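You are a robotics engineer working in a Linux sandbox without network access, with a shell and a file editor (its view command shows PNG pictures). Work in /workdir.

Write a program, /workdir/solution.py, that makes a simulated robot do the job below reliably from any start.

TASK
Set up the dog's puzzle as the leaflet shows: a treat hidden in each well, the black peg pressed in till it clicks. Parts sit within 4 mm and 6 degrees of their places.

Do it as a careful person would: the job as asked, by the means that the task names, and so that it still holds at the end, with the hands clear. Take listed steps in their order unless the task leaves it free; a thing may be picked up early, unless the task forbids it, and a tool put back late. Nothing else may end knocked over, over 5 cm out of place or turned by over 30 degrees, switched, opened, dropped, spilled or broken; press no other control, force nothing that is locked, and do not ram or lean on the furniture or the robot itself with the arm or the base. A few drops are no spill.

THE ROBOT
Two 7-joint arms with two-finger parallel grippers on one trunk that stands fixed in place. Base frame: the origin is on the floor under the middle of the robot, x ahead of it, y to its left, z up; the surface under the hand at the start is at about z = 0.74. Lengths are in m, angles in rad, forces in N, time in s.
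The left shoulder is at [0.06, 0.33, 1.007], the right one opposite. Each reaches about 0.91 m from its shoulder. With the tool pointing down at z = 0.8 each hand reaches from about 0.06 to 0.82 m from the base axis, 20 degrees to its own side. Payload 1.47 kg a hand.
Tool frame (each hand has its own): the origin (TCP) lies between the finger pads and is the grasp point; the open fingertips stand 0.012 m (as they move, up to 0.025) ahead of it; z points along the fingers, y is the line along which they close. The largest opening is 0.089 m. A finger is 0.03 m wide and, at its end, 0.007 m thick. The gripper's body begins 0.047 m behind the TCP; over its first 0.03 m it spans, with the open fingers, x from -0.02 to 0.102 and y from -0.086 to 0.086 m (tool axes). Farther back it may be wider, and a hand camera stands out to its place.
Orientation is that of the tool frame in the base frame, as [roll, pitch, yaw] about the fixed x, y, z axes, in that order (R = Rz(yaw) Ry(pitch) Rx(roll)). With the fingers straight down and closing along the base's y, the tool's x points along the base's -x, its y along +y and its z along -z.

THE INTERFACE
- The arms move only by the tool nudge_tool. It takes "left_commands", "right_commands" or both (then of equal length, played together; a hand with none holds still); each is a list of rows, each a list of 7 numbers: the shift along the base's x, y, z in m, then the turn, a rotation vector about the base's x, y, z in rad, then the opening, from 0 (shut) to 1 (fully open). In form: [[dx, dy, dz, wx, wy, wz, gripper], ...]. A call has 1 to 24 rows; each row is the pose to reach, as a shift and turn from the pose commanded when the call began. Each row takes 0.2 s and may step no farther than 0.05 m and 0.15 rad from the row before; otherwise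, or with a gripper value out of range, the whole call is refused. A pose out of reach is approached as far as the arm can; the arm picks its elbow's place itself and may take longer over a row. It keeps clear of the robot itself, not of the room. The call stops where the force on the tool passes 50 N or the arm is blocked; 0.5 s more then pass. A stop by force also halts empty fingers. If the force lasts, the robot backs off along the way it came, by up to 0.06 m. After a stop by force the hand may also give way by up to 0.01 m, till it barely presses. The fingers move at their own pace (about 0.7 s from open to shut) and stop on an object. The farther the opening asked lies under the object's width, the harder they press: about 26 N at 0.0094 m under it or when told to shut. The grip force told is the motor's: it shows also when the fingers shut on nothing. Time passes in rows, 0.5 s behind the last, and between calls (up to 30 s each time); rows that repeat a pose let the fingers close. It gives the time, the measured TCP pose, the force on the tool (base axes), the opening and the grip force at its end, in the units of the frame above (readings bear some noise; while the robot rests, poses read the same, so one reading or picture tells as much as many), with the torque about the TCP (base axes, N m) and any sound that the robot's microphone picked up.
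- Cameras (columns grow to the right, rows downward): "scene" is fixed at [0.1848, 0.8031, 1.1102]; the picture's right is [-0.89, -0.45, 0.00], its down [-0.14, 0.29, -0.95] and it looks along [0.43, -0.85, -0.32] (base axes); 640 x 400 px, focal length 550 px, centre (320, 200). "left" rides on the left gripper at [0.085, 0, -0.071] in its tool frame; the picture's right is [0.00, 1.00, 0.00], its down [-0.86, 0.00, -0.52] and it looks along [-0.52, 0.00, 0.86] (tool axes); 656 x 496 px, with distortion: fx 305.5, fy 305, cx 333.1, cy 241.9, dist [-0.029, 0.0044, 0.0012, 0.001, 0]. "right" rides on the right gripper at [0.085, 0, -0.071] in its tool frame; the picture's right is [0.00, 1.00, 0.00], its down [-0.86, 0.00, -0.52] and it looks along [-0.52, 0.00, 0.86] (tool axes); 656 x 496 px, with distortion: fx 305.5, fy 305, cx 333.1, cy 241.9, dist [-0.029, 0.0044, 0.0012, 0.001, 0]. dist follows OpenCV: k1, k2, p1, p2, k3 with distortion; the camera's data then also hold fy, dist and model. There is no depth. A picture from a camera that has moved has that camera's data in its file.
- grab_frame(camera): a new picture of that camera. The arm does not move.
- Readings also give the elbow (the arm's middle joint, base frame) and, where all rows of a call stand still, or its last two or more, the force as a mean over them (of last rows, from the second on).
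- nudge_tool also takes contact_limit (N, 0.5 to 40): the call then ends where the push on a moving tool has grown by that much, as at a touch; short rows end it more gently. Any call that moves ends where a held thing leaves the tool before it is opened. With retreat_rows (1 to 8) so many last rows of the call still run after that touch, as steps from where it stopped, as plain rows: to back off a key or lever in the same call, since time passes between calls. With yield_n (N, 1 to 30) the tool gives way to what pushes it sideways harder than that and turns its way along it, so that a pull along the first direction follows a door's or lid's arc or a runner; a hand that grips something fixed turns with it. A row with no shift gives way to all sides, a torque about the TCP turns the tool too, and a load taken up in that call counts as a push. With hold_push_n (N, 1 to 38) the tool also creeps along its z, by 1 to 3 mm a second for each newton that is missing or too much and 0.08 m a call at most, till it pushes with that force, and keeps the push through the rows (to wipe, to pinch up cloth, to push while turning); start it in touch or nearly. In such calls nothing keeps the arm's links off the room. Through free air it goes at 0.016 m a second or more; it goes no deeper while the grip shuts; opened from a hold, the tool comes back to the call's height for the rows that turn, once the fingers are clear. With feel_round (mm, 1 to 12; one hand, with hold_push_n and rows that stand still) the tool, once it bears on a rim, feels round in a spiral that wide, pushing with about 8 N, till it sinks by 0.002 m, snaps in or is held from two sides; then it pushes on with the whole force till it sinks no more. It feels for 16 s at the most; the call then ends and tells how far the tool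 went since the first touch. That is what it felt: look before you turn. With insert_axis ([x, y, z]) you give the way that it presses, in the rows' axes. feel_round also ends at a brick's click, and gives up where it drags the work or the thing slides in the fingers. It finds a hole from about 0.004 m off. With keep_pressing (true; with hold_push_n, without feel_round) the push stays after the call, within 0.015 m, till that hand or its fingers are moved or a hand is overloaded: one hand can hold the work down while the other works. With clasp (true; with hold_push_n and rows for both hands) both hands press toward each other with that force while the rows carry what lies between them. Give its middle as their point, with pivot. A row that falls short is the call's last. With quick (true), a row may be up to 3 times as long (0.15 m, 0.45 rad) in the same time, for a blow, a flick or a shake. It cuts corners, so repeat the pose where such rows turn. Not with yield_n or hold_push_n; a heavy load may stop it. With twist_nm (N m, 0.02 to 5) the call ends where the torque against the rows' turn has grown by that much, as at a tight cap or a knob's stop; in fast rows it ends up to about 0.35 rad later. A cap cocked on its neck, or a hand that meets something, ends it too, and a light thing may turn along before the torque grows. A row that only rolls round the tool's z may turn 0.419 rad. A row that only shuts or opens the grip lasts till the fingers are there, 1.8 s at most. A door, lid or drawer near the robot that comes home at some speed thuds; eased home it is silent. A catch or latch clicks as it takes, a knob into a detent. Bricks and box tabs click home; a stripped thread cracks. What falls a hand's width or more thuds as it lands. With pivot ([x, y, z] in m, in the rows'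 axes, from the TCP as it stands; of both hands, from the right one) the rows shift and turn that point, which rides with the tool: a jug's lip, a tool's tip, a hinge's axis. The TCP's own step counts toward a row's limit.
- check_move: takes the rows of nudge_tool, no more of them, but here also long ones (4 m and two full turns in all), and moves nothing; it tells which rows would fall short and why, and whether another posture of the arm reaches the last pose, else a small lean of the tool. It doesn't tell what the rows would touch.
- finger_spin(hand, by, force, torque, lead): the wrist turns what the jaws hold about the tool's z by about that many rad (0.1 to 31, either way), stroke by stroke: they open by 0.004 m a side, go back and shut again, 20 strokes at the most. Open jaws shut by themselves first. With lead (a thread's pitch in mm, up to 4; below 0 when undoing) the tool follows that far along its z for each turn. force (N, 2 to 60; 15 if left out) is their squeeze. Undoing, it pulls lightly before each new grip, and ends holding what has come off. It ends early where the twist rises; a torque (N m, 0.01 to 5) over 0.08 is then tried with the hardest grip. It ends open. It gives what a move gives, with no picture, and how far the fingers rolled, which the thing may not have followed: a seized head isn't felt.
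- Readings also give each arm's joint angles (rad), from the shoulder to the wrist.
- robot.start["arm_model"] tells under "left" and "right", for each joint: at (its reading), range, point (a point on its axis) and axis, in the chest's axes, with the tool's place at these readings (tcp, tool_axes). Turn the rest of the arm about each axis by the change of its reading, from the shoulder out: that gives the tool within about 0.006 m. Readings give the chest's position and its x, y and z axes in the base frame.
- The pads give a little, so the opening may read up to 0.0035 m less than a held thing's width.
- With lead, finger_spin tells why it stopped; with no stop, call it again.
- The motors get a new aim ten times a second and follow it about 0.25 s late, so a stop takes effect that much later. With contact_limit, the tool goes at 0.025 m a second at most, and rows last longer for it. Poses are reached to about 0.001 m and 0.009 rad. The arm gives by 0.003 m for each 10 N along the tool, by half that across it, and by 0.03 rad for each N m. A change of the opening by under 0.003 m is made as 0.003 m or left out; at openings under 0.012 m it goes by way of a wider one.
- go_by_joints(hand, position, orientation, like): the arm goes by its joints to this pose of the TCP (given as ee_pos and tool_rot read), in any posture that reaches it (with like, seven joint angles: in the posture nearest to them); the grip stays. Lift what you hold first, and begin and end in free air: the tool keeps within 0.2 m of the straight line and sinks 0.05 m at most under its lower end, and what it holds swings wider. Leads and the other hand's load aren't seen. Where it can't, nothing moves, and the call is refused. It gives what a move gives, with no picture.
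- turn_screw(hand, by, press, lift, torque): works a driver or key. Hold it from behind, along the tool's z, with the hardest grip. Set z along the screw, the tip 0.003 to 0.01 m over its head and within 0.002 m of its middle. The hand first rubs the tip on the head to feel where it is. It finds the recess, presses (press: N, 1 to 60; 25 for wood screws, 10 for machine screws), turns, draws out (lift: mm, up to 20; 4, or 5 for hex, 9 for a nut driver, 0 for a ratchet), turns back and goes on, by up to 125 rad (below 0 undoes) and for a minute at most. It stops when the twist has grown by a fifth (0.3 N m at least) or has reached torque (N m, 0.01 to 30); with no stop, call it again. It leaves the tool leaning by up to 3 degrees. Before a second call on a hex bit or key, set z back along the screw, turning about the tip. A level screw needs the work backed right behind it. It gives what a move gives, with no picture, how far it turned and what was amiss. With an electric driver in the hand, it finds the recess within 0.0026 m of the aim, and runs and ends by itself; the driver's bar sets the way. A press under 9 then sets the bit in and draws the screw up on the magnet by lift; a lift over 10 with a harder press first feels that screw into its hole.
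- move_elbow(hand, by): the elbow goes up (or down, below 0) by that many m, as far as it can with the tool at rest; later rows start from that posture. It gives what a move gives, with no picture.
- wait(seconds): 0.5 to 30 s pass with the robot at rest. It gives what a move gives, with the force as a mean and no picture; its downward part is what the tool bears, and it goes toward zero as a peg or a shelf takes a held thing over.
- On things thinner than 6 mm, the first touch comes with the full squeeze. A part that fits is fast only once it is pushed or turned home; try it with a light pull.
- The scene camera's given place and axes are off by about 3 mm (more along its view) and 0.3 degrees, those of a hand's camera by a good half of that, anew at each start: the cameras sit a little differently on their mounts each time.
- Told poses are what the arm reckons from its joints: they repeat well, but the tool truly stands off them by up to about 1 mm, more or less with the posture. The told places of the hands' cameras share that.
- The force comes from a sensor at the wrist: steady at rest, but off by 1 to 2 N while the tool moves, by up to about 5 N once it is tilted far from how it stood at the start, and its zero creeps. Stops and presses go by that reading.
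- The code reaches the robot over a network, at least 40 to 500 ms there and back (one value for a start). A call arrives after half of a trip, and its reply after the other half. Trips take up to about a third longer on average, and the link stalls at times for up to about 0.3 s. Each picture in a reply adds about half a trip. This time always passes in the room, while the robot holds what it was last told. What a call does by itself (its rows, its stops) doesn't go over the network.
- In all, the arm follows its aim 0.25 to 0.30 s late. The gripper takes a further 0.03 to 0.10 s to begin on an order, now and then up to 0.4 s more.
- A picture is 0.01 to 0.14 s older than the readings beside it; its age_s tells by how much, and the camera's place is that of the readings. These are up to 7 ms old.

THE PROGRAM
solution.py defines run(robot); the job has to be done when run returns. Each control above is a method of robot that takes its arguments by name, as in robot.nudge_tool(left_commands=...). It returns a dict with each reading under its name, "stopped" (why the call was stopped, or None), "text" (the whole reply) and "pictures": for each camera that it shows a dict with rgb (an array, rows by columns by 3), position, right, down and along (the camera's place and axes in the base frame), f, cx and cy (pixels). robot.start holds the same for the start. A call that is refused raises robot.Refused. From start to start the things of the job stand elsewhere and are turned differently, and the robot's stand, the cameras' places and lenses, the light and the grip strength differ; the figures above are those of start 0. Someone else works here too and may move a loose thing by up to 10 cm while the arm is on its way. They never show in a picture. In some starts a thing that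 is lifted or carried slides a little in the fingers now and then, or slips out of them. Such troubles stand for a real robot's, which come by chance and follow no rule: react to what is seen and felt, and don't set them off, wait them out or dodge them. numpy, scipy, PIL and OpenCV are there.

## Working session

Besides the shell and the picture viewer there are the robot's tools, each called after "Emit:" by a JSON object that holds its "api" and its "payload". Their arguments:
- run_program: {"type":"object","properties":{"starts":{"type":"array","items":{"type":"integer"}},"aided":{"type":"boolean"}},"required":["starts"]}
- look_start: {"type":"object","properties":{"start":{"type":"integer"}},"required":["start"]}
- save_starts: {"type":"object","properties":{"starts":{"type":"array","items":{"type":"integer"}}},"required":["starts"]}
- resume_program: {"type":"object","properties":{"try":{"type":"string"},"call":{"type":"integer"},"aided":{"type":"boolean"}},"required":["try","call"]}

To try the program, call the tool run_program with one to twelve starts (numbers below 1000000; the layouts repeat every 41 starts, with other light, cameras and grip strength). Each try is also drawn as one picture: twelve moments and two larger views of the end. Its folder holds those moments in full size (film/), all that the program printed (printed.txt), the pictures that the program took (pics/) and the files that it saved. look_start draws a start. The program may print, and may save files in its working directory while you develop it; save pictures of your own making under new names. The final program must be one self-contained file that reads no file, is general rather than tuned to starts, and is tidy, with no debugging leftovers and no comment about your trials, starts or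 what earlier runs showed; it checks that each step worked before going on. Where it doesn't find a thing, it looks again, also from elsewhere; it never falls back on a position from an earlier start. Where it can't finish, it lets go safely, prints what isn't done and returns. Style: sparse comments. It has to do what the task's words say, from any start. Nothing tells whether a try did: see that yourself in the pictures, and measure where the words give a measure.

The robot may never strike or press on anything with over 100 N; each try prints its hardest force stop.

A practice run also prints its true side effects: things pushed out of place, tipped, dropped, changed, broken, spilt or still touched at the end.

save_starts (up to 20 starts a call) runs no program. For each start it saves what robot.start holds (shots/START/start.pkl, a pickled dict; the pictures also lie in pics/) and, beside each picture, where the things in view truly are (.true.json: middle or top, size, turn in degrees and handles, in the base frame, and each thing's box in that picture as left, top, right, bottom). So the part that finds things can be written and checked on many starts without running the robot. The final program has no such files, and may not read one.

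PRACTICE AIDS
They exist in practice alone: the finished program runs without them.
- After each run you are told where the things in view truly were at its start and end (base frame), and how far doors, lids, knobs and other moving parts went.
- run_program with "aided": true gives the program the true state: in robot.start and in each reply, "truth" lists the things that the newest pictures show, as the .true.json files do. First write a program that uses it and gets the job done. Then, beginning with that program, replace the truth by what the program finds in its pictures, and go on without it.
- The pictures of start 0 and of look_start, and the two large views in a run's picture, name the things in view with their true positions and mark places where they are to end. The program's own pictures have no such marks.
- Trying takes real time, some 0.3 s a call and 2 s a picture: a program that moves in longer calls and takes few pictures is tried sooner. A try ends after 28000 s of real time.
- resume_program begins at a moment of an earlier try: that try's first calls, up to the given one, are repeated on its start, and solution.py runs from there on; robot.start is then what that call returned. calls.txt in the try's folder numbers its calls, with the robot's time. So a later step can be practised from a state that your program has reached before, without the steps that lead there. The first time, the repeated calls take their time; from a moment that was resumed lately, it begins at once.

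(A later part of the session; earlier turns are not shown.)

```bash
cd /workdir; cat src/a_model.py src/b_vision.py src/c_search.py
```

```text
"""Sets up the dog puzzle in the leaflet's order: treats, sliders, peg, treats, lids."""
import copy

import cv2
import numpy as np
from scipy.ndimage import gaussian_filter
from scipy.spatial import Delaunay
from scipy.spatial.transform import Rotation

MM = 0.001
PI = np.pi
UP = np.array([0.0, 0.0, 1.0])
TABLE_Z = 0.74
CAMERA = np.array([0.085, 0.0, -0.071])
CAMERA_PITCH = 0.544


class Trouble(Exception):
    """A step did not work out."""


# ---------------------------------------------------------------- geometry

def frame(p=(0, 0, 0), w=(0, 0, 0)):
    T = np.eye(4)
    T[:3, :3] = cv2.Rodrigues(np.array(w, float))[0]
    T[:3, 3] = p
    return T


def apply(T, P):
    return np.asarray(P) @ T[:3, :3].T + T[:3, 3]


def inverse(T):
    return np.linalg.inv(T)


def wrap(angle, period=2 * PI):
    return (angle + period / 2) % period - period / 2


def heading(v):
    return np.arctan2(v[..., 1], v[..., 0])


def norm(v):
    return np.linalg.norm(v, axis=-1)


def lean(T):
    return np.arccos(np.clip(T[2, 2], -1, 1))


def levelled(T):
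    return frame((T[0, 3], T[1, 3], TABLE_Z), UP * heading(T[:3, 0]))


def tool_axes(pose):
    """Axes of a pose (x, y, z, yaw, tilt, roll): the camera faces yaw, the fingers swing to it by tilt."""
    (c, ct, cr), (s, st, sr) = (np.moveaxis(f(pose[..., 3:, None]), -2, 0) for f in (np.cos, np.sin))
    ahead, left = np.concatenate([ct, 0 * ct, st], -1), np.concatenate([-sr * st, -cr, sr * ct], -1)
    return np.stack([c * ahead - s * left, s * ahead + c * left, np.concatenate([cr * st, -sr, -cr * ct], -1)], -2)


def tool_frame(pose):
    T = frame(pose[:3])
    T[:3, :3] = tool_axes(np.asarray(pose))
    return T


# ---------------------------------------------------------------- shapes, as convex pieces given in mm

def lathe(*profile, at=(0, 0), sides=36):
    a = np.arange(sides) * 2 * PI / sides
    return MM * np.vstack([np.c_[at[0] + r * np.cos(a), at[1] + r * np.sin(a), 0 * a + z] for r, z in profile])


def box(xs, ys, zs, cuts=2):
    return MM * np.array([(x, y, z) for x in np.linspace(*xs, cuts) for y in ys for z in zs], float)


def grid(xs, ys, zs, counts):
    axes = [np.linspace(*span, n) for span, n in zip((xs, ys, zs), counts)]
    return MM * np.stack(np.meshgrid(*axes, indexing="ij"), -1).reshape(-1, 3)


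def plate(half_x, half_y, corner, zs):
    a = np.arange(4)[:, None] * PI / 2 + np.linspace(0, PI / 2, 4)
    middles = np.array([(1, 1), (-1, 1), (-1, -1), (1, -1)]) * (half_x - corner, half_y - corner)
    rim = (middles[:, None] + corner * np.stack([np.cos(a), np.sin(a)], -1)).reshape(-1, 2)
    return MM * np.vstack([np.c_[rim, np.full(len(rim), z)] for z in zs])


def fingertip(opening):
    """How far the fingertips stand ahead of the TCP; they swing on 55 mm links."""
    return np.sqrt(0.055 ** 2 - (opening / 2 - 0.009) ** 2) - 0.030


def finger_pieces(opening):
    w, t = opening / 2 / MM, fingertip(opening) / MM
    one = [box((-15, 15), (w, w + 7), (t - 34, t)),
           box((-10, 10), (w + 1, w + 14), (t - 55, t - 13)),
           np.vstack([box((-15, 15), (w + 4, w + 20), (t - 55, t - 39)), box((-15, 15), (10, 28), (-80, -76))]),
           np.vstack([box((-8, 8), (w + 15, w + 38), (t - 60, t - 52)), box((-8, 8), (27, 43), (-95, -85))])]
    return one + [piece * (1, -1, 1) for piece in one]


FLOOR = 32
CHANNEL_Y = 45
CHANNEL_WELLS = {"green": (-110, CHANNEL_Y), "orange": (-59, CHANNEL_Y), "purple": (-8, CHANNEL_Y)}
ROUND_WELLS = {"blue": (95, -50), "yellow": (0, -50), "red": (-95, -50)}
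WELLS = {**CHANNEL_WELLS, **ROUND_WELLS}
PEG_HOLE = (27.4, CHANNEL_Y)
PEG_LOOSE, PEG_HOME, PEG_LENGTH = 17, 7, 52
PEG_LEAN = 1.44
DISH_FLOOR = 4
WELL_FLOOR = 7
TREAT_HEIGHT = 16
BAY = (105, CHANNEL_Y)
SLAB = np.vstack([plate(150, 95, 5, (0, FLOOR)), box((-140, 140), (-95, 95), (0, FLOOR), 15)])
RAILS = [box((-147, 145), (3, 16), (FLOOR, 41), 15), box((-147, 145), (74, 87), (FLOOR, 41), 15),
         box((-147, 60), (3, 24), (41, 46), 11), box((-147, 60), (66, 87), (41, 46), 11),
         box((-147, -136.5), (3, 87), (FLOOR, 46))]

SHAPES = {
    "board": [SLAB] + RAILS,
    "slider": [plate(25, 28, 4.5, (0, 7)), lathe((7.7, 7), (7.7, 20)),
               lathe((7.7, 20), (10.4, 24), (10.4, 32), (8.3, 34))],
    "lid": [lathe((16.5, 0), (16.5, 7)), lathe((26, 7), (26, 12)), lathe((8, 12), (8, 25)),
            lathe((8, 25), (10.5, 29), (10.5, 37), (9, 39))],
    "peg": [lathe((5, 0), (6.5, 1.7), (6.5, 37)), lathe((6.5, 36.5), (11.7, 39), (11.7, 50.7), (10.7, 52))],
    "treat": [np.vstack([plate(6.7, 6.7, 0.2, (0, 16)), plate(8, 8, 1.5, (0.5, 15.5)), plate(8.5, 8.5, 2, (2, 14))])],
    "block": [plate(25, 25, 2, (0, 18))],
    "leaflet": [MM * np.array([(0.5 * s, y, 0.87 * s) for s in np.linspace(0, 300, 9) for y in (-210, 210)])],
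}

# Outlines of the board: colour, whether it lies inside (1) or outside (-1), and pieces.
BOARD_OUTLINES = [("timber", 1, SHAPES["board"]), ("brown", 1, RAILS)] + [
    (colour, side, [lathe((r, FLOOR), at=at, sides=60)])
    for colour, at in ROUND_WELLS.items() for side, r in ((1, 34), (-1, 28))]


def ring_pieces(at):
    inner, outer = (lathe((r, FLOOR), at=at, sides=16) for r in (29.5, 34))
    return [np.array([inner[i - 1], inner[i], outer[i], outer[i - 1]]) for i in range(16)]


# Hue and its half range in degrees, least and most saturation.
COLOURS = {"red": (1, 10, 0.38, 2), "orange": (22, 9, 0.66, 2), "yellow": (49, 8, 0.44, 2),
           "green": (124, 36, 0.19, 2), "blue": (221, 20, 0.24, 2), "purple": (278, 34, 0.19, 2),
           "brown": (17, 12, 0.24, 0.72), "timber": (28, 20, 0.19, 0.7)}


class Thing:
    def __init__(self, name, kind, colour):
        self.name, self.kind, self.colour = name, kind, colour
        self.pieces = SHAPES[kind]
        self.outlines = BOARD_OUTLINES if kind == "board" else [(colour, 1, self.pieces)]
        self.points = np.vstack(self.pieces)
        self.middle = (self.points.min(0) + self.points.max(0)) / 2
        self.T, self.score, self.missing = None, 0.0, False

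    @property
    def centre(self):
        return apply(self.T, self.middle)

    def solid(self, T=None):
        return [apply(self.T if T is None else T, piece) for piece in self.pieces]


# ---------------------------------------------------------------- pictures

def ramp(x, middle, width):
    return np.clip((x - middle) / width + 0.5, 0, 1)


class View:
    """An undistorted hand-camera picture with the table's grey scaled to 1."""

    def __init__(self, picture, tool, opening, mount, grey):
        self.K = np.array([[picture["f"], 0, picture["cx"]],
                           [0, picture.get("fy", picture["f"]), picture["cy"]], [0, 0, 1]])
        rgb = cv2.undistort(picture["rgb"].astype(np.float32), self.K, np.array(picture.get("dist", [0.0] * 5)))
        self.size = rgb.shape[:2]
        self.tool, self.told = tool, frame(picture["position"])
        self.told[:3, :3] = np.array([picture["right"], picture["down"], picture["along"]]).T
        self.remount(mount)
        self.scale = picture["f"] / (self.T[2, 3] - TABLE_Z)
        self.hidden = self.mask([apply(tool, piece) for piece in finger_pieces(opening)], 4)
        self.hidden[-int(0.1 * self.size[0]):] = True
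        self.grey = self.table_grey(rgb) if grey is None else grey
        self.rgb = cv2.GaussianBlur(rgb / self.grey.astype(np.float32), (0, 0), 0.9)
        self.hsv = cv2.cvtColor(self.rgb, cv2.COLOR_RGB2HSV)
        self.wood, self.maps = np.zeros(self.size, bool), {}

    def remount(self, mount):
        self.T = self.told @ frame(mount[:3], mount[3:])
        self.inv = inverse(self.T)

    def without(self, pieces, grow=3):
        """The same picture with the pieces blanked out."""
        view = copy.copy(self)
        view.hidden = self.hidden | self.mask(pieces, grow)
        return view

    def table_grey(self, rgb):
        uv = np.mgrid[4:self.size[1]:6, 4:self.size[0]:6].reshape(2, -1).T
        P = self.on_plane(uv, TABLE_Z)
        uv = uv[(abs(P[:, 0] - 0.53) < 0.3) & (abs(P[:, 1]) < 0.53) & ~self.hidden[uv[:, 1], uv[:, 0]]]
        seen = rgb[uv[:, 1], uv[:, 0]]
        return np.median(seen[np.ptp(seen, axis=1) < 0.3 * seen.max(1)], axis=0)

    def project(self, P, inv=None):
        Q = apply(self.inv if inv is None else inv, P) @ self.K.T
        return Q[..., :2] / np.maximum(Q[..., 2:], 1e-3)

    def rays(self, uv):
        return (np.c_[np.atleast_2d(uv), np.ones(len(np.atleast_2d(uv)))] @ inverse(self.K).T) @ self.T[:3, :3].T

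    def on_plane(self, uv, z):
        d = self.rays(uv)
        return self.T[:3, 3] + d * (z - self.T[2, 3]) / np.minimum(d[:, 2:], -1e-3)

    def hull(self, piece):
        piece = piece[apply(self.inv, piece)[:, 2] > 0.015]
        if len(piece) < 3:
            return piece[:0], np.zeros((0, 2))
        uv = self.project(piece)
        order = cv2.convexHull(uv.astype(np.float32), returnPoints=False).ravel()
        return piece[order], uv[order]

    def mask(self, pieces, grow=0):
        mask = np.zeros(self.size, np.uint8)
        for piece in pieces:
            uv = self.hull(piece)[1]
            if len(uv) > 2:
                corners = np.round(uv * 8).astype(np.int32)
                cv2.fillConvexPoly(mask, corners, 1, cv2.LINE_8, 3)
                if grow:
                    cv2.polylines(mask, [corners], True, 1, 2 * grow, cv2.LINE_8, 3)
        return mask.astype(bool)

    def colour(self, name):
        if name not in self.maps:
            h, s, v = cv2.split(self.hsv)
            if name == "black":         # against the board, only its lack of colour tells it from shadow
                gloss, body = (np.ones([int(size * self.scale) | 1] * 2) for size in (0.007, 0.035))
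                matt = cv2.morphologyEx(v, cv2.MORPH_OPEN, gloss)
                around = cv2.morphologyEx(matt, cv2.MORPH_CLOSE, body) + 0.01
                self.maps[name] = (ramp(-s * v / (v + 0.1), -0.18, 0.12)
                                   * np.where(self.wood, 1, ramp(-matt / around, -0.62, 0.36)))
            elif name == "dark":
                self.maps[name] = ramp(-v, -0.5, 0.5)
            elif name == "paper":
                self.maps[name] = ramp(v, 1.25, 0.4) * ramp(-s, -0.2, 0.1)
            else:
                hue, span, least, most = COLOURS[name]
                if name == "orange":        # gloss pales it, but it stays redder than wood
                    s = np.maximum(s, self.rgb[..., 0] - self.rgb[..., 1] + 0.29)
                self.maps[name] = (ramp(-abs(wrap(h - hue, 360)), -span, 0.5 * span) * ramp(s, least, 0.14)
                                   * ramp(-s, -most, 0.1) * ramp(v, 0.14, 0.1))
        return self.maps[name]

    def sample(self, image, uv):
        flat = np.asarray(uv, np.float32).reshape(-1, uv.shape[-2], 2)
        out = cv2.remap(image.astype(np.float32, copy=False), flat, None, cv2.INTER_LINEAR)
        return out.reshape(uv.shape[:-1] + image.shape[2:])

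    def free(self, uv):
        u, v = np.moveaxis(np.round(uv).astype(int), -1, 0)
        ok = (u > 3) & (v > 3) & (u < self.size[1] - 4) & (v < self.size[0] - 4)
        ok[ok] = ~self.hidden[v[ok], u[ok]]
        return ok

    def outline(self, pieces, spacing):
        """Points on the silhouette of the pieces, and its outward normals in the picture."""
        hulls = [hull for hull in map(self.hull, pieces) if len(hull[0]) > 2]
        sides = []
        for _, uv in hulls:
            edge = np.roll(uv, -1, 0) - uv
            normal = edge[:, ::-1] * (1, -1) / (norm(edge)[:, None] + 1e-9)
            sides.append((normal, (normal * uv).sum(1)))
        points, normals = [np.zeros((0, 3))], [np.zeros((0, 2))]
        for i, (P, _) in enumerate(hulls):
            edge = np.roll(P, -1, 0) - P
            ends = np.cumsum(norm(edge))
            s = np.arange(spacing / 2, ends[-1], spacing)
            k = np.searchsorted(ends, s)
            Q, n = P[k] + edge[k] * (1 - (ends[k] - s) / norm(edge)[k])[:, None], sides[i][0][k]
            beside = self.project(Q) + 1.5 * n
            keep = np.ones(len(Q), bool)
            for j, (normal, offset) in enumerate(sides):
                if j != i:
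                    keep &= (beside @ normal.T - offset).max(1) > 0
            points.append(Q[keep])
            normals.append(n[keep])
        return np.vstack(points), np.vstack(normals)

    def edges(self, thing, T, reach):
        """Rows of model point, normal, matching picture edge and its strength."""
        found = [np.zeros((0, 8))]
        steps = np.arange(-reach - 3, reach + 4)
        spacing = {"board": 2.5, "leaflet": 5}.get(thing.kind, 0.8) * MM
        for colour, side, pieces in thing.outlines:
            P, n = self.outline([apply(T, piece) for piece in pieces], spacing)
            uv = self.project(P)
            keep = self.free(uv)
            P, n, uv = P[keep], n[keep], uv[keep]
            if not len(P):
                continue
            line = uv[:, None] + steps[:, None] * n[:, None]
            inside, rgb = self.sample(self.colour(colour), line), self.sample(self.rgb, line)
            change = rgb[:, 4:-2] - rgb[:, 2:-4]
            slope = norm(change - 0.8 * change.mean(-1, keepdims=True))
            drop = np.maximum(side * (inside[:, :-6] + inside[:, 1:-5] - inside[:, 5:-1] - inside[:, 6:]) / 2, 0)
            if colour == "black":
                bare = self.sample(self.wood, uv) < 0.5
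                slope[bare] = np.maximum(change[bare].mean(-1), 0) / (rgb[bare, 3:-3].mean(-1) + 0.1)
                drop[bare] = np.minimum(2.5 * slope[bare], 1) * ramp(inside[bare, :-6], 0.2, 0.4)
            drop *= self.free(line[:, 3:-3])
            score = slope * drop * np.exp(-0.5 * (steps[3:-3] / reach) ** 2)
            rows, k = np.arange(len(P)), np.clip(score.argmax(1), 1, 2 * reach - 1)
            a, b, c = slope[rows, k - 1], slope[rows, k], slope[rows, k + 1]
            shift = k - reach + np.clip((c - a) / np.maximum(4 * b - 2 * a - 2 * c, 1e-6), -1, 1)
            found.append(np.c_[apply(inverse(T), P), n, uv + shift[:, None] * n, drop[rows, k]])
        return np.vstack(found)

    def misfit(self, edges, T, inv=None):
        return ((self.project(apply(T, edges[:, :3]), inv) - edges[:, 5:7]) * edges[:, 3:5]).sum(1)


def robust_step(residuals, x, spread, weights, scale):
    """Reweighted Gauss-Newton on pixel residuals, with x held near zero by its spread."""
    free = np.flatnonzero(spread)
    r = residuals(x)
    J = np.stack([(residuals(x + 1e-5 * np.eye(len(x))[i]) - r) / 1e-5 for i in free], 1)
    prior, step = 1 / spread[free] ** 2, np.zeros(len(free))
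    for _ in range(3):
        w = 0.25 * weights / (1 + ((r + J @ step) / scale) ** 2)
        step = -np.linalg.solve(J.T @ (J * w[:, None]) + np.diag(prior), J.T @ (w * r) + prior * x[free])
    x = x.copy()
    x[free] += step
    return x


FLAT = (0.02, 0.02, 0.0007, 0, 0, 0.5)
LEVEL = (0.02, 0.02, 0.01, 0, 0, 0.5)
LOOSE = (0.02, 0.02, 0.02, 0.5, 0.5, 0.5)


def fit(thing, T, views, spread=FLAT, reaches=(10, 6, 4, 3), about=None):
    """Refines a pose by its outlines; returns it with the share of them that match."""
    about = frame(apply(T, thing.middle)) if about is None else about
    rest = inverse(about) @ T
    x, spread = np.zeros(6), np.array(spread, float)

    def pose(x):
        return about @ frame(x[:3], x[3:]) @ rest

    def residuals(x):
        return np.concatenate([view.misfit(e, pose(x)) for view, e in zip(views, edges)])

    for reach in reaches:
        edges = [view.edges(thing, pose(x), reach) for view in views]
        weights = np.concatenate([e[:, 7] for e in edges])
        if len(weights) < 12:
            return T, 0.0
        x = robust_step(residuals, x, spread, weights, reach / 4)
    return pose(x), np.mean((abs(residuals(x)) < 1.5) & (weights > 0.25))


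def support(board, T, view):
    """The share of matching edges among those that fix the board along, or across, its length."""
    edges = view.edges(board, T, 3)
    misfit = view.misfit(edges, T)
    good = (abs(misfit) < 2) & (edges[:, 7] > 0.2)
    say = [(view.misfit(edges, T @ frame(step)) - misfit) ** 2 for step in MM * np.eye(3)[:2]]
    return min(weight[good].sum() / (weight.sum() + 10) for weight in say)


def calibrate(board, views):
    """Fits the camera's seat on its mount together with the board; returns the seat and the match."""
    spread = np.array([0.02, 0.02, 0, 0, 0, 0.2, 0.002, 0.002, 0.003, 0.003, 0.003, 0.003])
    x = np.zeros(12)

    def pose(x):
        return levelled(board.T) @ frame(x[:3], x[3:6])

    def residuals(x):
        seat = frame(x[6:9], x[9:])
        return np.concatenate([v.misfit(e, pose(x), inverse(v.told @ seat)) for v, e in zip(views, edges)])

    for reach in (12, 8, 5, 3, 3):
        edges = [view.edges(board, pose(x), reach) for view in views]
        weights = np.concatenate([e[:, 7] for e in edges])
        x = robust_step(residuals, x, spread, 0.2 * weights, reach / 4)
        for view in views:
            view.remount(x[6:])
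    return x[6:], min(np.mean((abs(v.misfit(e, pose(x))) < 1.5) & (e[:, 7] > 0.25)) if len(e) else 0
                      for v, e in zip(views, edges))


# ---------------------------------------------------------------- finding things

def spot_board(view):
    """The board's likeliest pose by its three coloured rings, as (score, pose)."""
    cell = 0.003
    x, y = np.meshgrid(np.arange(0.15, 0.95, cell), np.arange(-0.6, 0.6, cell), indexing="ij")
    uv = view.project(np.stack([x, y, 0 * x + TABLE_Z + FLOOR * MM], -1))
    r = np.hypot(*np.mgrid[-15:16, -15:16]) * cell / MM
    ring, around = abs(r - 31) < 3, (abs(r - 22) < 3) | (abs(r - 40) < 3)
    kernel = (ring / ring.sum() - around / around.sum()).astype(np.float32)
    match = {c: cv2.filter2D(view.sample(view.colour(c) * ~view.hidden, uv), -1, kernel) for c in ROUND_WELLS}
    best, found = 0.0, None
    for yaw in np.radians(np.arange(0, 360, 2.0)):
        turn = frame(w=UP * yaw)[:2, :2]
        total = sum(np.roll(match[c], -np.round(turn @ at * MM / cell).astype(int), (0, 1))
                    for c, at in ROUND_WELLS.items())
        k = np.unravel_index(total.argmax(), total.shape)
        if total[k] > best:
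            best, found = total[k], frame((x[k], y[k], TABLE_Z), UP * yaw)
    return best, found


def spot_leaflet(views):
    """The leaflet's pose from the white rim of its lower half, or None."""
    rim = [(6, y, 0, -1) for y in np.linspace(-195, 195, 14)]
    rim += [(s, 202 * k, k, 0) for s in np.linspace(15, 150, 10) for k in (-1, 1)]
    s, y, sideways, upward = np.array(rim).T
    inner = MM * np.c_[0.5 * s, y, 0.87 * s]
    outer = inner + 22 * MM * np.c_[0.5 * upward, sideways, 0.87 * upward]
    feet = np.array([(x, y, TABLE_Z) for x in np.arange(0.7, 1.0, 0.007) for y in np.arange(-0.4, 0.4, 0.01)])
    best, found = 8, None
    for yaw in np.radians(np.arange(-21, 22, 3.0)):
        total = np.zeros(len(feet))
        for view in views:
            a, b = (view.project(feet[:, None] + apply(frame(w=UP * yaw), P)) for P in (inner, outer))
            paper = view.colour("paper")
            total += (view.free(a) * view.free(b) * (view.sample(paper, a) - view.sample(paper, b))).sum(1)
        if total.max() > best:
            best, found = total.max(), frame(feet[total.argmax()], UP * yaw)
    return found


def resting(thing, turn):
    """The thing's pose, so turned, on a level surface at z = 0 with its middle over the origin."""
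    T = frame(-apply(turn, thing.middle)) @ turn
    T[2, 3] -= apply(T, thing.points)[:, 2].min()
    return T


def leaning(towards, by):
    return frame(w=UP * towards) @ frame(w=(0, by, 0))


def resting_poses(thing):
    around = np.arange({"peg": 8, "slider": 4, "lid": 1}.get(thing.kind, 2)) * PI / 4
    return [resting(thing, leaning(yaw, PEG_LEAN if thing.kind == "peg" else 0)) for yaw in around]


def overlap(thing, T, views):
    """How well the thing's silhouettes and the patches of its colour there agree, from 0 to 1."""
    common = either = 0
    for view in views:
        inside, near = (view.mask(thing.solid(T), grow) & ~view.hidden for grow in (0, 5))
        colour = view.colour(thing.colour)
        common, either = common + colour[inside].sum(), either + inside.sum() + colour[near & ~inside].sum()
    return common / max(either, 60)


def in_sight(thing, T, view):
    return view.free(view.project(apply(T, thing.points))).mean()


def patches(view, colour, thinnest):
    """Size and middle, in pixels, of the colour's patches that are at least so thick."""
    mask = ((view.colour(colour) > 0.5) & ~view.hidden).astype(np.uint8)
    mask = cv2.morphologyEx(mask, cv2.MORPH_CLOSE, np.ones((3, 3)))
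    thin = int(thinnest * view.scale) | 1
    mask = cv2.morphologyEx(mask, cv2.MORPH_OPEN, cv2.getStructuringElement(cv2.MORPH_ELLIPSE, (thin, thin)))
    _, _, stats, middles = cv2.connectedComponentsWithStats(mask)
    return [(area, uv) for area, uv in zip(stats[1:, 4], middles[1:]) if area >= 25]


def glimpses(thing, view, level, thinnest=0.0):
    """Places, so many mm over the table, where a patch has the thing's colour and about its size, with the patch's area."""
    lying = resting_poses(thing)[0]
    height = apply(lying, thing.points)[:, 2].mean()
    for area, uv in patches(view, thing.colour, thinnest):
        there = frame(view.on_plane(uv, TABLE_Z + level * MM + height)[0] - height * UP)
        if on_table(there[:3, 3]) and 0.35 < area / max(view.mask(thing.solid(there @ lying)).sum(), 1) < 2.6:
            yield there, area


def spot(thing, view):
    """Poses at which the picture shows such a thing resting on the table, as (score, pose), best first."""
    found = []
    for there, area in glimpses(thing, view, DISH_FLOOR if thing.kind == "treat" else 0):
        reach = int(np.clip(0.2 * np.sqrt(area), 4, 14))
        score, T = best_fit(thing, [there @ T for T in resting_poses(thing)], [view], FLAT, (reach, reach, 4, 3))
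        found.append((score * in_sight(thing, T, view), T))
    return sorted((pair for pair in found if pair[0] > 0.3), key=lambda pair: -pair[0])


def carve(thing, views, near):
    """Likely poses of a thing near a point, however it is turned: they fill what has its colour in all pictures."""
    cells = grid(*[(-90, 90)] * 3, [61] * 3)
    shown = 1.0 * (near[2] + cells[:, 2] > TABLE_Z)
    for view in views:
        uv = view.project(near + cells).reshape(61, -1, 2)
        shown *= np.where(view.free(uv), 0.1 + 0.9 * view.sample(view.colour(thing.colour), uv), 0.5).ravel()
    places = np.argsort(-gaussian_filter(shown.reshape(61, 61, 61), 2).ravel() * (norm(cells) < 0.05))[:400]
    body = grid(*zip(thing.points.min(0) / MM, thing.points.max(0) / MM), [9] * 3)
    body = body[np.any([Delaunay(piece).find_simplex(body) >= 0 for piece in thing.pieces], 0)]
    found = []
    for turn in Rotation.random(800, np.random.default_rng(0)).as_rotvec():
        T = frame(w=turn) @ frame(-body.mean(0))
        filled = shown[places[:, None] + np.round(apply(T, body) / 0.003).astype(int) @ (61 * 61, 61, 1)].mean(1)
        found.append((filled.max(), frame(near + cells[places[filled.argmax()]]) @ T))
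    poses, found = [], [T for _, T in sorted(found, key=lambda pair: -pair[0])[:120]]
    for T in sorted(found, key=lambda T: -overlap(thing, T, views)):
        if len(poses) < 6 and all(T[:3, 2] @ other[:3, 2] < 0.94 for other in poses):
            poses.append(T)
    return poses + [T @ frame(w=UP * PI / 2) for T in poses if thing.kind == "slider"]


def best_fit(thing, starts, views, spread, reaches):
    """The best of the fits that don't sink into the table, as (score, pose)."""
    best = (0.0, starts[0])
    for start in starts:
        T, share = fit(thing, start, views, spread, reaches)
        if share > max(best[0], 0.2) and apply(T, thing.points)[:, 2].min() > TABLE_Z - 0.005:
            best = max(best, (share * overlap(thing, T, views), T), key=lambda pair: pair[0])
    return best


def squares(view, T, span):
    """How well an even, sharp-edged square like a treat's top shows at each mm of a plane: scores, yaws, places."""
    x, y = np.mgrid[-span[0] - 12:span[0] + 13, -span[1] - 12:span[1] + 13]
    places = MM * np.stack([x, y, 0 * x], -1)
    image = np.log(view.sample(view.rgb, view.project(apply(T, places))) + 0.04)
    u, v = np.mgrid[-12:13, -12:13]
    yaws, sides = np.arange(60) * PI / 30, []
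    for yaw in yaws:
        out, along = u * np.cos(yaw) + v * np.sin(yaw), v * np.cos(yaw) - u * np.sin(yaw)
        inner, outer = (np.maximum(1 - abs(out - d), 0) * (abs(along) < 5.5) for d in (7, 9.8))
        sides.append(norm(cv2.filter2D(image, -1, inner / inner.sum() - outer / outer.sum())))
    weakest = np.array(sides).reshape(4, 15, *x.shape).min(0)
    mean, power = (cv2.blur(image ** n, (11, 11)) for n in (1, 2))
    scores = weakest.max(0) - np.sqrt(np.maximum(power - mean ** 2, 0).sum(-1))
    return [result[12:-12, 12:-12] for result in (scores, yaws[weakest.argmax(0)], places)]


def on_table(p):
    return 0.2 < p[0] < 1.03 and -0.68 < p[1] < 0.6
```

```bash
cd /workdir; cat src/d_arm.py src/e_places.py
```

```text
# ---------------------------------------------------------------- room to move

GRIPPER_BODY = np.vstack([grid((-24, 24), (-50, 50), (-45, -45), (3, 5, 1)),
                          grid((-55, -55), (-25, 25), (-116, -72), (1, 3, 3)),
                          grid((72, 108), (-20, 20), (-95, -57), (3, 3, 2)),
                          lathe((40, -135), (45, -190), (50, -240), sides=10)])


def hand_points(opening):
    """Points on the fingers' ends, and on the bulk of the hand behind them."""
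    w, t = opening / 2 / MM, fingertip(opening) / MM
    tips = np.vstack([grid((-15, 15), (w, w + 7), (t, t), (7, 3, 1)),
                      grid((-15, 15), (w, w + 7), (t - 30, t - 5), (2, 2, 6)),
                      grid((-10, 10), (w + 14, w + 14), (t - 35, t - 7), (3, 1, 4))])
    links = np.vstack([grid((-15, 15), (w + 18, w + 18), (t - 43, t - 43), (2, 1, 1)),
                       grid((-7, 7), (w + 42, w + 42), (t - 58, t - 58), (2, 1, 1))])
    return np.vstack([tips, tips * (1, -1, 1)]), np.vstack([links, links * (1, -1, 1), GRIPPER_BODY])


class Heights:
    """Height maps of everything on the table: true to size, and with a safety margin."""
    CELL, ORIGIN, SIZE = 0.0015, np.array([-0.3, -0.95]), (1000, 1270)

    def __init__(self, things):
        self.fine = np.full(self.SIZE, TABLE_Z, np.float32)
        pieces, self.to_leaflet = [], frame((-9, 0, 0))
        for thing in things:
            if thing.kind == "leaflet":
                self.to_leaflet = inverse(thing.T)
                pieces += [apply(thing.T, box((0.5 * s - 8, 190), (-216, 216), (0, 0.87 * s + 9)))
                           for s in range(0, 301, 10)]
            else:
                pieces += thing.solid()
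        pieces += [box((1070, 1300), (-1000, 1000), (0, 3000)), box((-300, 1300), (-1000, -720), (0, 3000))]
        for piece in sorted(pieces, key=lambda P: P[:, 2].max()):
            corners = np.round((piece[:, 1::-1] - self.ORIGIN[::-1]) / self.CELL * 8).astype(np.int32)
            cv2.fillConvexPoly(self.fine, cv2.convexHull(corners), float(piece[:, 2].max()), cv2.LINE_8, 3)
        self.wide = cv2.dilate(self.fine, cv2.getStructuringElement(cv2.MORPH_ELLIPSE, (15, 15)))

    def under(self, P, wide=False):
        i = np.clip(np.round((P[..., :2] - self.ORIGIN) / self.CELL).astype(int), 0, np.array(self.SIZE) - 1)
        return (self.wide if wide else self.fine)[i[..., 0], i[..., 1]]

    def gap(self, P, wide=False):
        return (P[..., 2] - self.under(P, wide)).min(-1)

    def berth(self, P):
        """How far the points keep from the leaflet, which a light touch would topple."""
        x, y, z = np.moveaxis(apply(self.to_leaflet, P), -1, 0)
        return norm(np.maximum(np.stack([0.5 * z - 0.87 * x, abs(y) - 0.21, z - 0.261], -1), 0)).min(-1)


def line(a, b, count):
    """Poses from just after a up to b, for whole batches: (n, count, 6)."""
    a, b = np.broadcast_arrays(np.atleast_2d(a), np.atleast_2d(b))
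    return a[:, None] + (b - a)[:, None] * (np.arange(1, count + 1) / count)[:, None]


CROSSING = range(2, 20)     # a path's poses between its rise and its descent


def raised(pose, by):
    return pose + np.multiply.outer(by, (0, 0, 1, 0, 0, 0))


# ---------------------------------------------------------------- one arm

class Arm:
    def __init__(self, robot, side):
        self.robot, self.side = robot, side
        model, chest = robot.start["arm_model"][side], np.array(robot.start["chest position"])
        self.zero, self.range = np.array(model["at"]), np.array(model["range"])
        self.points, self.tcp = np.array(model["point"]) + chest, np.array(model["tcp"]) + chest
        self.axes = np.array(model["axis"]) / norm(np.array(model["axis"]))[:, None]
        self.tool_axes = np.array(model["tool_axes"]).T
        self.skew = np.cross(np.eye(3), self.axes[:, None])
        self.shoulder = self.points[0]
        self.mount, self.grey, self.other = np.zeros(6), None, None
        self.widest = robot.start[side + "_opening"]
        self.width = self.widest
        self.read(robot.start)
        self.aim, self.parked_q = self.tool, self.q
        self.load, self.held = None, None

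    def read(self, reply):
        self.reply = reply
        self.tool = frame(reply[self.side + "_ee_pos"])
        self.tool[:3, :3] = Rotation.from_euler("xyz", reply[self.side + "_tool_rot"]).as_matrix()
        self.q = np.array(reply[self.side + "_joint angles"])
        self.opening, self.force = reply[self.side + "_opening"], np.array(reply[self.side + "_force"])
        usual = heading(self.tool[:3, 3] - self.shoulder) + self.q[6] * np.sign(self.axes[6, 2])
        yaw = usual + wrap(heading(self.tool[:3, 1]) + PI / 2 - usual)
        self.pose = np.r_[self.tool[:3, 3], yaw, np.arctan2(self.tool[2, 0], -self.tool[2, 2]),
                          -np.arcsin(self.tool[2, 1])]

    def unwound(self, poses):
        """The same poses, with the yaw at which the wrist is least wound up."""
        poses = np.array(poses, float)
        outward = heading(poses[..., :3] - self.shoulder)
        poses[..., 3] = outward + wrap(poses[..., 3] - outward)
        return poses

    def kinematics(self, q):
        R, t = np.tile(np.eye(3), (len(q), 1, 1)), np.zeros((len(q), 3))
        points, axes = [], []
        for angle, point, axis, K in zip((q - self.zero).T, self.points, self.axes, self.skew):
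            points.append(R @ point + t)
            axes.append(R @ axis)
            R = R @ (np.eye(3) + np.sin(angle)[:, None, None] * K + (1 - np.cos(angle))[:, None, None] * (K @ K))
            t = points[-1] - R @ point
        return R @ self.tcp + t, R @ self.tool_axes, np.stack(points, 1), np.stack(axes, 1)

    def solve(self, q, poses, rounds=2, level=0.0):
        """Least joint motion to the poses, as the robot does it; level draws the elbow upright."""
        goal = tool_axes(poses)
        for _ in range(rounds):
            p, R, points, axes = self.kinematics(q)
            miss = np.c_[poses[:, :3] - p, np.cross(R, goal, axis=1).sum(2) / 2]
            J = np.concatenate([np.cross(axes, p[:, None] - points), axes], 2)
            pull = np.zeros_like(q)
            pull[:, 2] = -level * q[:, 2]
            wanted = (miss - (pull[:, None] @ J)[:, 0])[..., None]
            step = J @ np.linalg.solve(J.transpose(0, 2, 1) @ J + 1e-5 * np.eye(6), wanted)
            q = q + np.clip(pull + step[..., 0], -0.5, 0.5)
        return q

    def skeleton(self, q):
        p, _, points, _ = self.kinematics(q)
        elbow, wrist, flange = points[:, 3], points[:, 4], points[:, 6]
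        return np.stack([elbow, (2 * elbow + wrist) / 3, (elbow + 2 * wrist) / 3, wrist,
                         (wrist + flange) / 2, flange, (flange + p) / 2, p], 1)

    def rehearse(self, q, paths, heights, opening, loads):
        """Cost of each path (infinite where it can't be done) and its last joints; loads are points on the tool."""
        q = np.array(np.broadcast_to(q, (len(paths), 7)))
        cost, strain = np.zeros(len(paths)), np.zeros(len(paths))
        tips, bulk = hand_points(opening)
        neighbour = self.other.skeleton(self.other.parked_q[None])[0]

        def margins(q):
            return np.c_[q[:, 5] - 0.2, q[:, 3] - 0.56, 2.98 - q[:, 3],
                         np.minimum(q - self.range[:, 0], self.range[:, 1] - q)[:, [0, 1, 2, 4, 6]] - 0.1]

        least = np.minimum(margins(q) - 0.03, 0)
        for k in range(paths.shape[1]):
            live = np.flatnonzero(np.isfinite(cost))
            if not len(live):
                break
            poses, before = paths[live, k], q[live]
            q[live] = now = self.solve(before, poses)
            bones, axes = self.skeleton(now), tool_axes(poses).transpose(0, 2, 1)
            fine, coarse, load = (poses[:, None, :3] + points @ axes for points in (tips, bulk, loads[live]))
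            room = margins(now)
            ok = ((room > least[live]).all(1) & (norm(bones[:, -1] - poses[:, :3]) < 0.003)
                  & (heights.gap(fine) > 0.0008) & (heights.gap(coarse, True) > 0.008)
                  & (heights.gap(bones[:, :4], True) > 0.08) & (heights.berth(bones[:, :6]) > 0.075)
                  & (norm(bones[:, :, None] - neighbour).min((1, 2)) > 0.2))
            berth = heights.berth(np.concatenate([fine, coarse, load], 1))
            cost[live] += (1 if k in CROSSING else 0.2) * (0.014 / np.maximum(berth, 0.008)) ** 3
            if k in CROSSING:
                ok &= (berth > 0.008) & (heights.gap(load) > 0.005)
            tight = np.maximum(1 - room / (0.3, 0.3, 0.2, 0.3, 0.3, 0.3, 0.3, 0.6), 0).sum(1)
            tight += 0.5 * (heights.gap(fine, True) < 0) + 0.5 * (heights.gap(coarse, True) < 0.02)
            strain[live] = np.maximum(strain[live], tight)
            cost[live] += np.where(ok, 0.1 * abs(now - before) @ (1, 1, 2, 1, 2, 1, 1), np.inf)
        return cost + strain, q

    def nudge(self, tools, **options):
        turn = self.aim[:3, :3].T
        rows = [[*(T[:3, 3] - self.aim[:3, 3]), *Rotation.from_matrix(T[:3, :3] @ turn).as_rotvec(),
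                 self.width / self.widest] for T in tools]
        reply = self.robot.nudge_tool(**{self.side + "_commands": np.array(rows).tolist()}, **options)
        self.read(reply)
        self.other.read(reply)
        slack = inverse(tools[-1]) @ self.tool
        turned = Rotation.from_matrix(slack[:3, :3]).as_rotvec()
        arrived = not reply["stopped"] and norm(slack[:3, 3]) < 0.004 and norm(turned) < 0.03
        self.aim = tools[-1] @ frame(0.3 * slack[:3, 3], 0.3 * turned) if arrived else self.tool
        return arrived

    def follow(self, path, step=0.03, **options):
        """Moves through the poses; tells whether the tool got to the last."""
        path = np.vstack([self.pose, path])
        legs = np.diff(path, axis=0)
        along = np.r_[0, np.cumsum(np.maximum(norm(legs[:, :3]) / step, norm(legs[:, 3:]) / 0.125) + 1e-9)]
        marks = np.linspace(0, along[-1], int(np.ceil(along[-1])) + 1)[1:]
        tools = [tool_frame(pose) for pose in np.stack([np.interp(marks, along, column) for column in path.T], 1)]
        tools.append(tools[-1])
        chunks = np.array_split(np.array(tools), -(-len(tools) // 24))
        return all(self.nudge(chunk, **options) for chunk in chunks)

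    def move(self, path, step=0.03, **options):
        if not self.follow(path, step, **options):
            raise Trouble("the %s hand was held up" % self.side)

    def rise(self, by):
        """Goes straight up, slowly at first."""
        self.follow([raised(self.pose, by)], 0.012)

    def grip(self, width):
        self.width = min(width, self.widest)
        self.nudge([self.aim] * 2)

    def push(self, force, rows, **options):
        """Bears straight down for a while; tells whether that made a sound."""
        self.nudge([self.aim] * rows, hold_push_n=force, insert_axis=[0, 0, -1], **options)
        self.aim = self.tool
        return bool(self.reply.get("heard"))

    def look(self, reply=None):
        picture = (reply or self.robot.grab_frame(camera=self.side))["pictures"][self.side]
        view = View(picture, self.tool, self.opening, self.mount, self.grey)
        self.grey = view.grey
        return view

    def swing_to(self, pose):
        """Goes by the joints to the pose, with the elbow upright; a wide swing is made only well above the table."""
        outward, sense = heading(pose[:3] - self.shoulder), np.sign(self.axes[0, 2])
        seed = np.array([[sense * outward, 0.2, 0, 1.8, 0, 1.14, sense * (outward - pose[3])]])
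        like = self.solve(seed, pose[None], 30, 0.3)[0]
        sound = (abs(like) < (2, 1.9, 0.3, 3, 2, 3, 2.9)).all() and like[5] > 0.3
        if sound and (min(pose[2], self.pose[2]) > TABLE_Z + 0.22 or abs(like - self.q).max() < 1.0):
            angles = Rotation.from_matrix(tool_axes(pose)).as_euler("xyz")
            try:
                self.read(self.robot.go_by_joints(hand=self.side, position=pose[:3].tolist(),
                                                  orientation=angles.tolist(), like=like.tolist()))
                self.aim = self.tool
            except self.robot.Refused:
                pass


# ---------------------------------------------------------------- grasps and places

CARRY = 0.08
# Per kind, in mm: the grip point's height on the thing, its width there, the opening to come with,
# and the height on the thing that the fingers must stay above.
GRIPS = {"treat": (12.5, 17, 30, 6.5), "slider": (28, 21, 42, 16), "lid": (33, 21, 44, 16), "peg": (45, 23, 38, -99)}
RIM_GRIPS = {"slider": (3.5, 56, 74, -99), "lid": (9.5, 52, 70, -99)}      # for when it lies on its knob
GENTLE = 0.0125     # the opening to ask for on a treat, which is brittle
TILTS = (0, 0.18, 0.35, 0.5, 0.62, 0.74, 0.84, 0.93)


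def tipped(thing):
    return thing.kind in RIM_GRIPS and lean(thing.T) > 1.2


def grip_of(thing):
    return MM * np.array((RIM_GRIPS if tipped(thing) else GRIPS)[thing.kind])


def grip_point(thing, T=None):
    return apply(thing.T if T is None else T, UP * grip_of(thing)[0])


def grasps(thing, heights, yaw=0.0):
    """Tool poses that take the thing by its knob, rim, head or upper half."""
    if thing.kind == "treat":
        square = heading(thing.T[:3, 0]) + np.arange(4) * PI / 2
        poses = deepest(thing, heights, square, TILTS[:4])
        for askew in (0, 0.2, 0.4, 0.6, 0.78):
            if not len(poses):
                poses = np.vstack([deepest(thing, heights, np.r_[square - askew, square + askew], TILTS[:5], aside)
                                   for aside in MM * np.array([0, -4, 4, -8, 8, -11, 11])])
        return poses
    if lean(thing.T) < 0.1:
        yaws = yaw + np.arange(24) * PI / 12
        stretched = [deepest(thing, heights, yaws, [TILTS[-2]], aside) for aside in (-0.002, 0.003)]
        return np.vstack([deepest(thing, heights, yaws, TILTS), *stretched])
    poses = []
    for roll in (0, -0.14, 0.14, -0.26, 0.26):      # about the thing's own axis, for more reach
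        askew = np.arcsin(np.clip(np.tan(roll) / np.tan(lean(thing.T)), -1, 1))
        yaws = heading(thing.T[:3, 2]) + np.array([askew, PI - askew])
        poses.append(deepest(thing, heights, yaws, TILTS + (-0.18, -0.35, -0.5), roll=roll))
    return np.vstack(poses)


def deepest(thing, heights, yaws, tilts, aside=None, roll=0.0):
    """For each yaw and tilt the deepest grasp that there is room for, if any; aside is off the pads' middle."""
    _, width, opening, floor = grip_of(thing)
    poses = np.array([[(0, 0, 0, yaw, tilt, roll)] * 12 for tilt in tilts for yaw in yaws], float)
    axes, tilt = tool_axes(poses), poses[..., 4]
    inward = np.linspace(0.012, 0.003 if lean(thing.T) > 0.1 else 0.001, 12) + 0 * tilt
    aside = np.clip(-0.02 * tilt, -0.008, 0.008) if aside is None else aside + 0 * tilt
    on_pad = np.stack([aside, 0 * tilt, fingertip(width) - inward], -1)
    poses[..., :3] = grip_point(thing) - (axes @ on_pad[..., None])[..., 0]
    tips, bulk = (poses[..., None, :3] + np.vstack(points) @ axes.swapaxes(-1, -2)
                  for points in zip(hand_points(width), hand_points(opening)))
    own = apply(inverse(thing.T), tips)
    room = ((heights.gap(tips) > 0.002) & (heights.gap(bulk, True) > 0.009)
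            & ((own[..., 2] > floor) | (norm(own[..., :2]) > 0.04)).all(-1))
    return poses[np.arange(len(poses)), room.argmax(1)][room.any(1)]


class Place:
    """A pose to set a thing down in, given in the board's frame or else the base's."""

    def __init__(self, T, board=None, period=None, cost=0.0):
        self.T, self.board, self.period, self.cost = T, board, period, cost

    def pose(self):
        return self.board.T @ self.T if self.board else self.T

    def tools(self, thing, held, near=None):
        """Tool poses that put the thing there, or the one nearest to a yaw; held is its pose in the tool's frame."""
        T, axis = self.pose(), held[:3, 2]
        level = np.array([0, 0, 0, 0, np.arctan2(axis[0], -axis[2]), -np.arcsin(axis[1])])
        if lean(T) > 0.1:
            yaws, tilts = heading(T[:3, 2]) + np.array([0, PI]), wrap(level[4] + lean(T) * np.array([-1, 1]))
        elif self.period:
            yaws = heading(T[:3, 0]) - heading(tool_axes(level) @ held[:3, 0]) + np.arange(0, 6.2, self.period)
            tilts = level[4]
        else:
            yaws, tilts = (near or 0) + np.arange(18) * PI / 9, level[4]
        poses = np.tile(level, (len(yaws), 1))
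        poses[:, 3], poses[:, 4] = (near or 0) + wrap(yaws - (near or 0)), tilts
        poses[:, :3] = T[:3, 3] - tool_axes(poses) @ held[:3, 3]
        if not self.board:
            poses[:, 2] = TABLE_Z - lowest(thing, held, poses)
        return poses if near is None else poses[abs(poses[:, 3] - near).argmin()]


def lowest(thing, held, poses):
    """Height of the held thing's lowest point over the TCP."""
    return (tool_axes(poses)[..., 2, :] @ apply(held, thing.points).T).min(-1)


def on_board(at, z):
    return frame(MM * np.array([*at, z]))


# The sliders end a little deeper than their wells' middles, which leaves the peg room.
SLIDER_HOMES = {c: on_board((x, CHANNEL_Y), FLOOR) for c, x in zip(CHANNEL_WELLS, (-110.3, -59.6, -8.8))}
LID_HOMES = {c: on_board(at, FLOOR - 7) for c, at in ROUND_WELLS.items()}
# A treat is let go where the fingers stay clear of the board and of the channel's lips.
TREAT_DROPS = {c: on_board(at, FLOOR + (3 if c in CHANNEL_WELLS else -3)) for c, at in WELLS.items()}
PEG_DROP = on_board(PEG_HOLE, FLOOR - 8)


def cruise(start, ends, height):
    """Paths that rise to the height, cross over and come down to the ends."""
    start, ends = np.broadcast_arrays(np.atleast_2d(start), np.atleast_2d(ends))
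    a, b = (raised(pose, np.maximum(height - pose[:, 2], 0)) for pose in (start, ends))
    return np.concatenate([line(start, a, CROSSING.start), line(a, b, len(CROSSING)), line(b, ends, 3)], 1)


def variants(paths, shoulder):
    """Crossings as they are, with less tilt in their middle to spare the wrist, and drawn in towards the shoulder."""
    eased, drawn = paths.copy(), paths.copy()
    phase = np.linspace(0, PI, len(CROSSING) + 1)[1:]
    eased[:, CROSSING, 4] *= 1 - 0.85 * np.sin(phase) ** 2
    a, b = (paths[:, k - 1, None, :2] for k in (CROSSING.start, CROSSING.stop))
    along = a + (b - a) * np.sin(phase[:, None] / 2) ** 2
    drawn[:, CROSSING, :2] = along + 0.2 * np.sin(phase[:, None]) * (shoulder[:2] - along)
    return np.concatenate([paths, eased, drawn])
```

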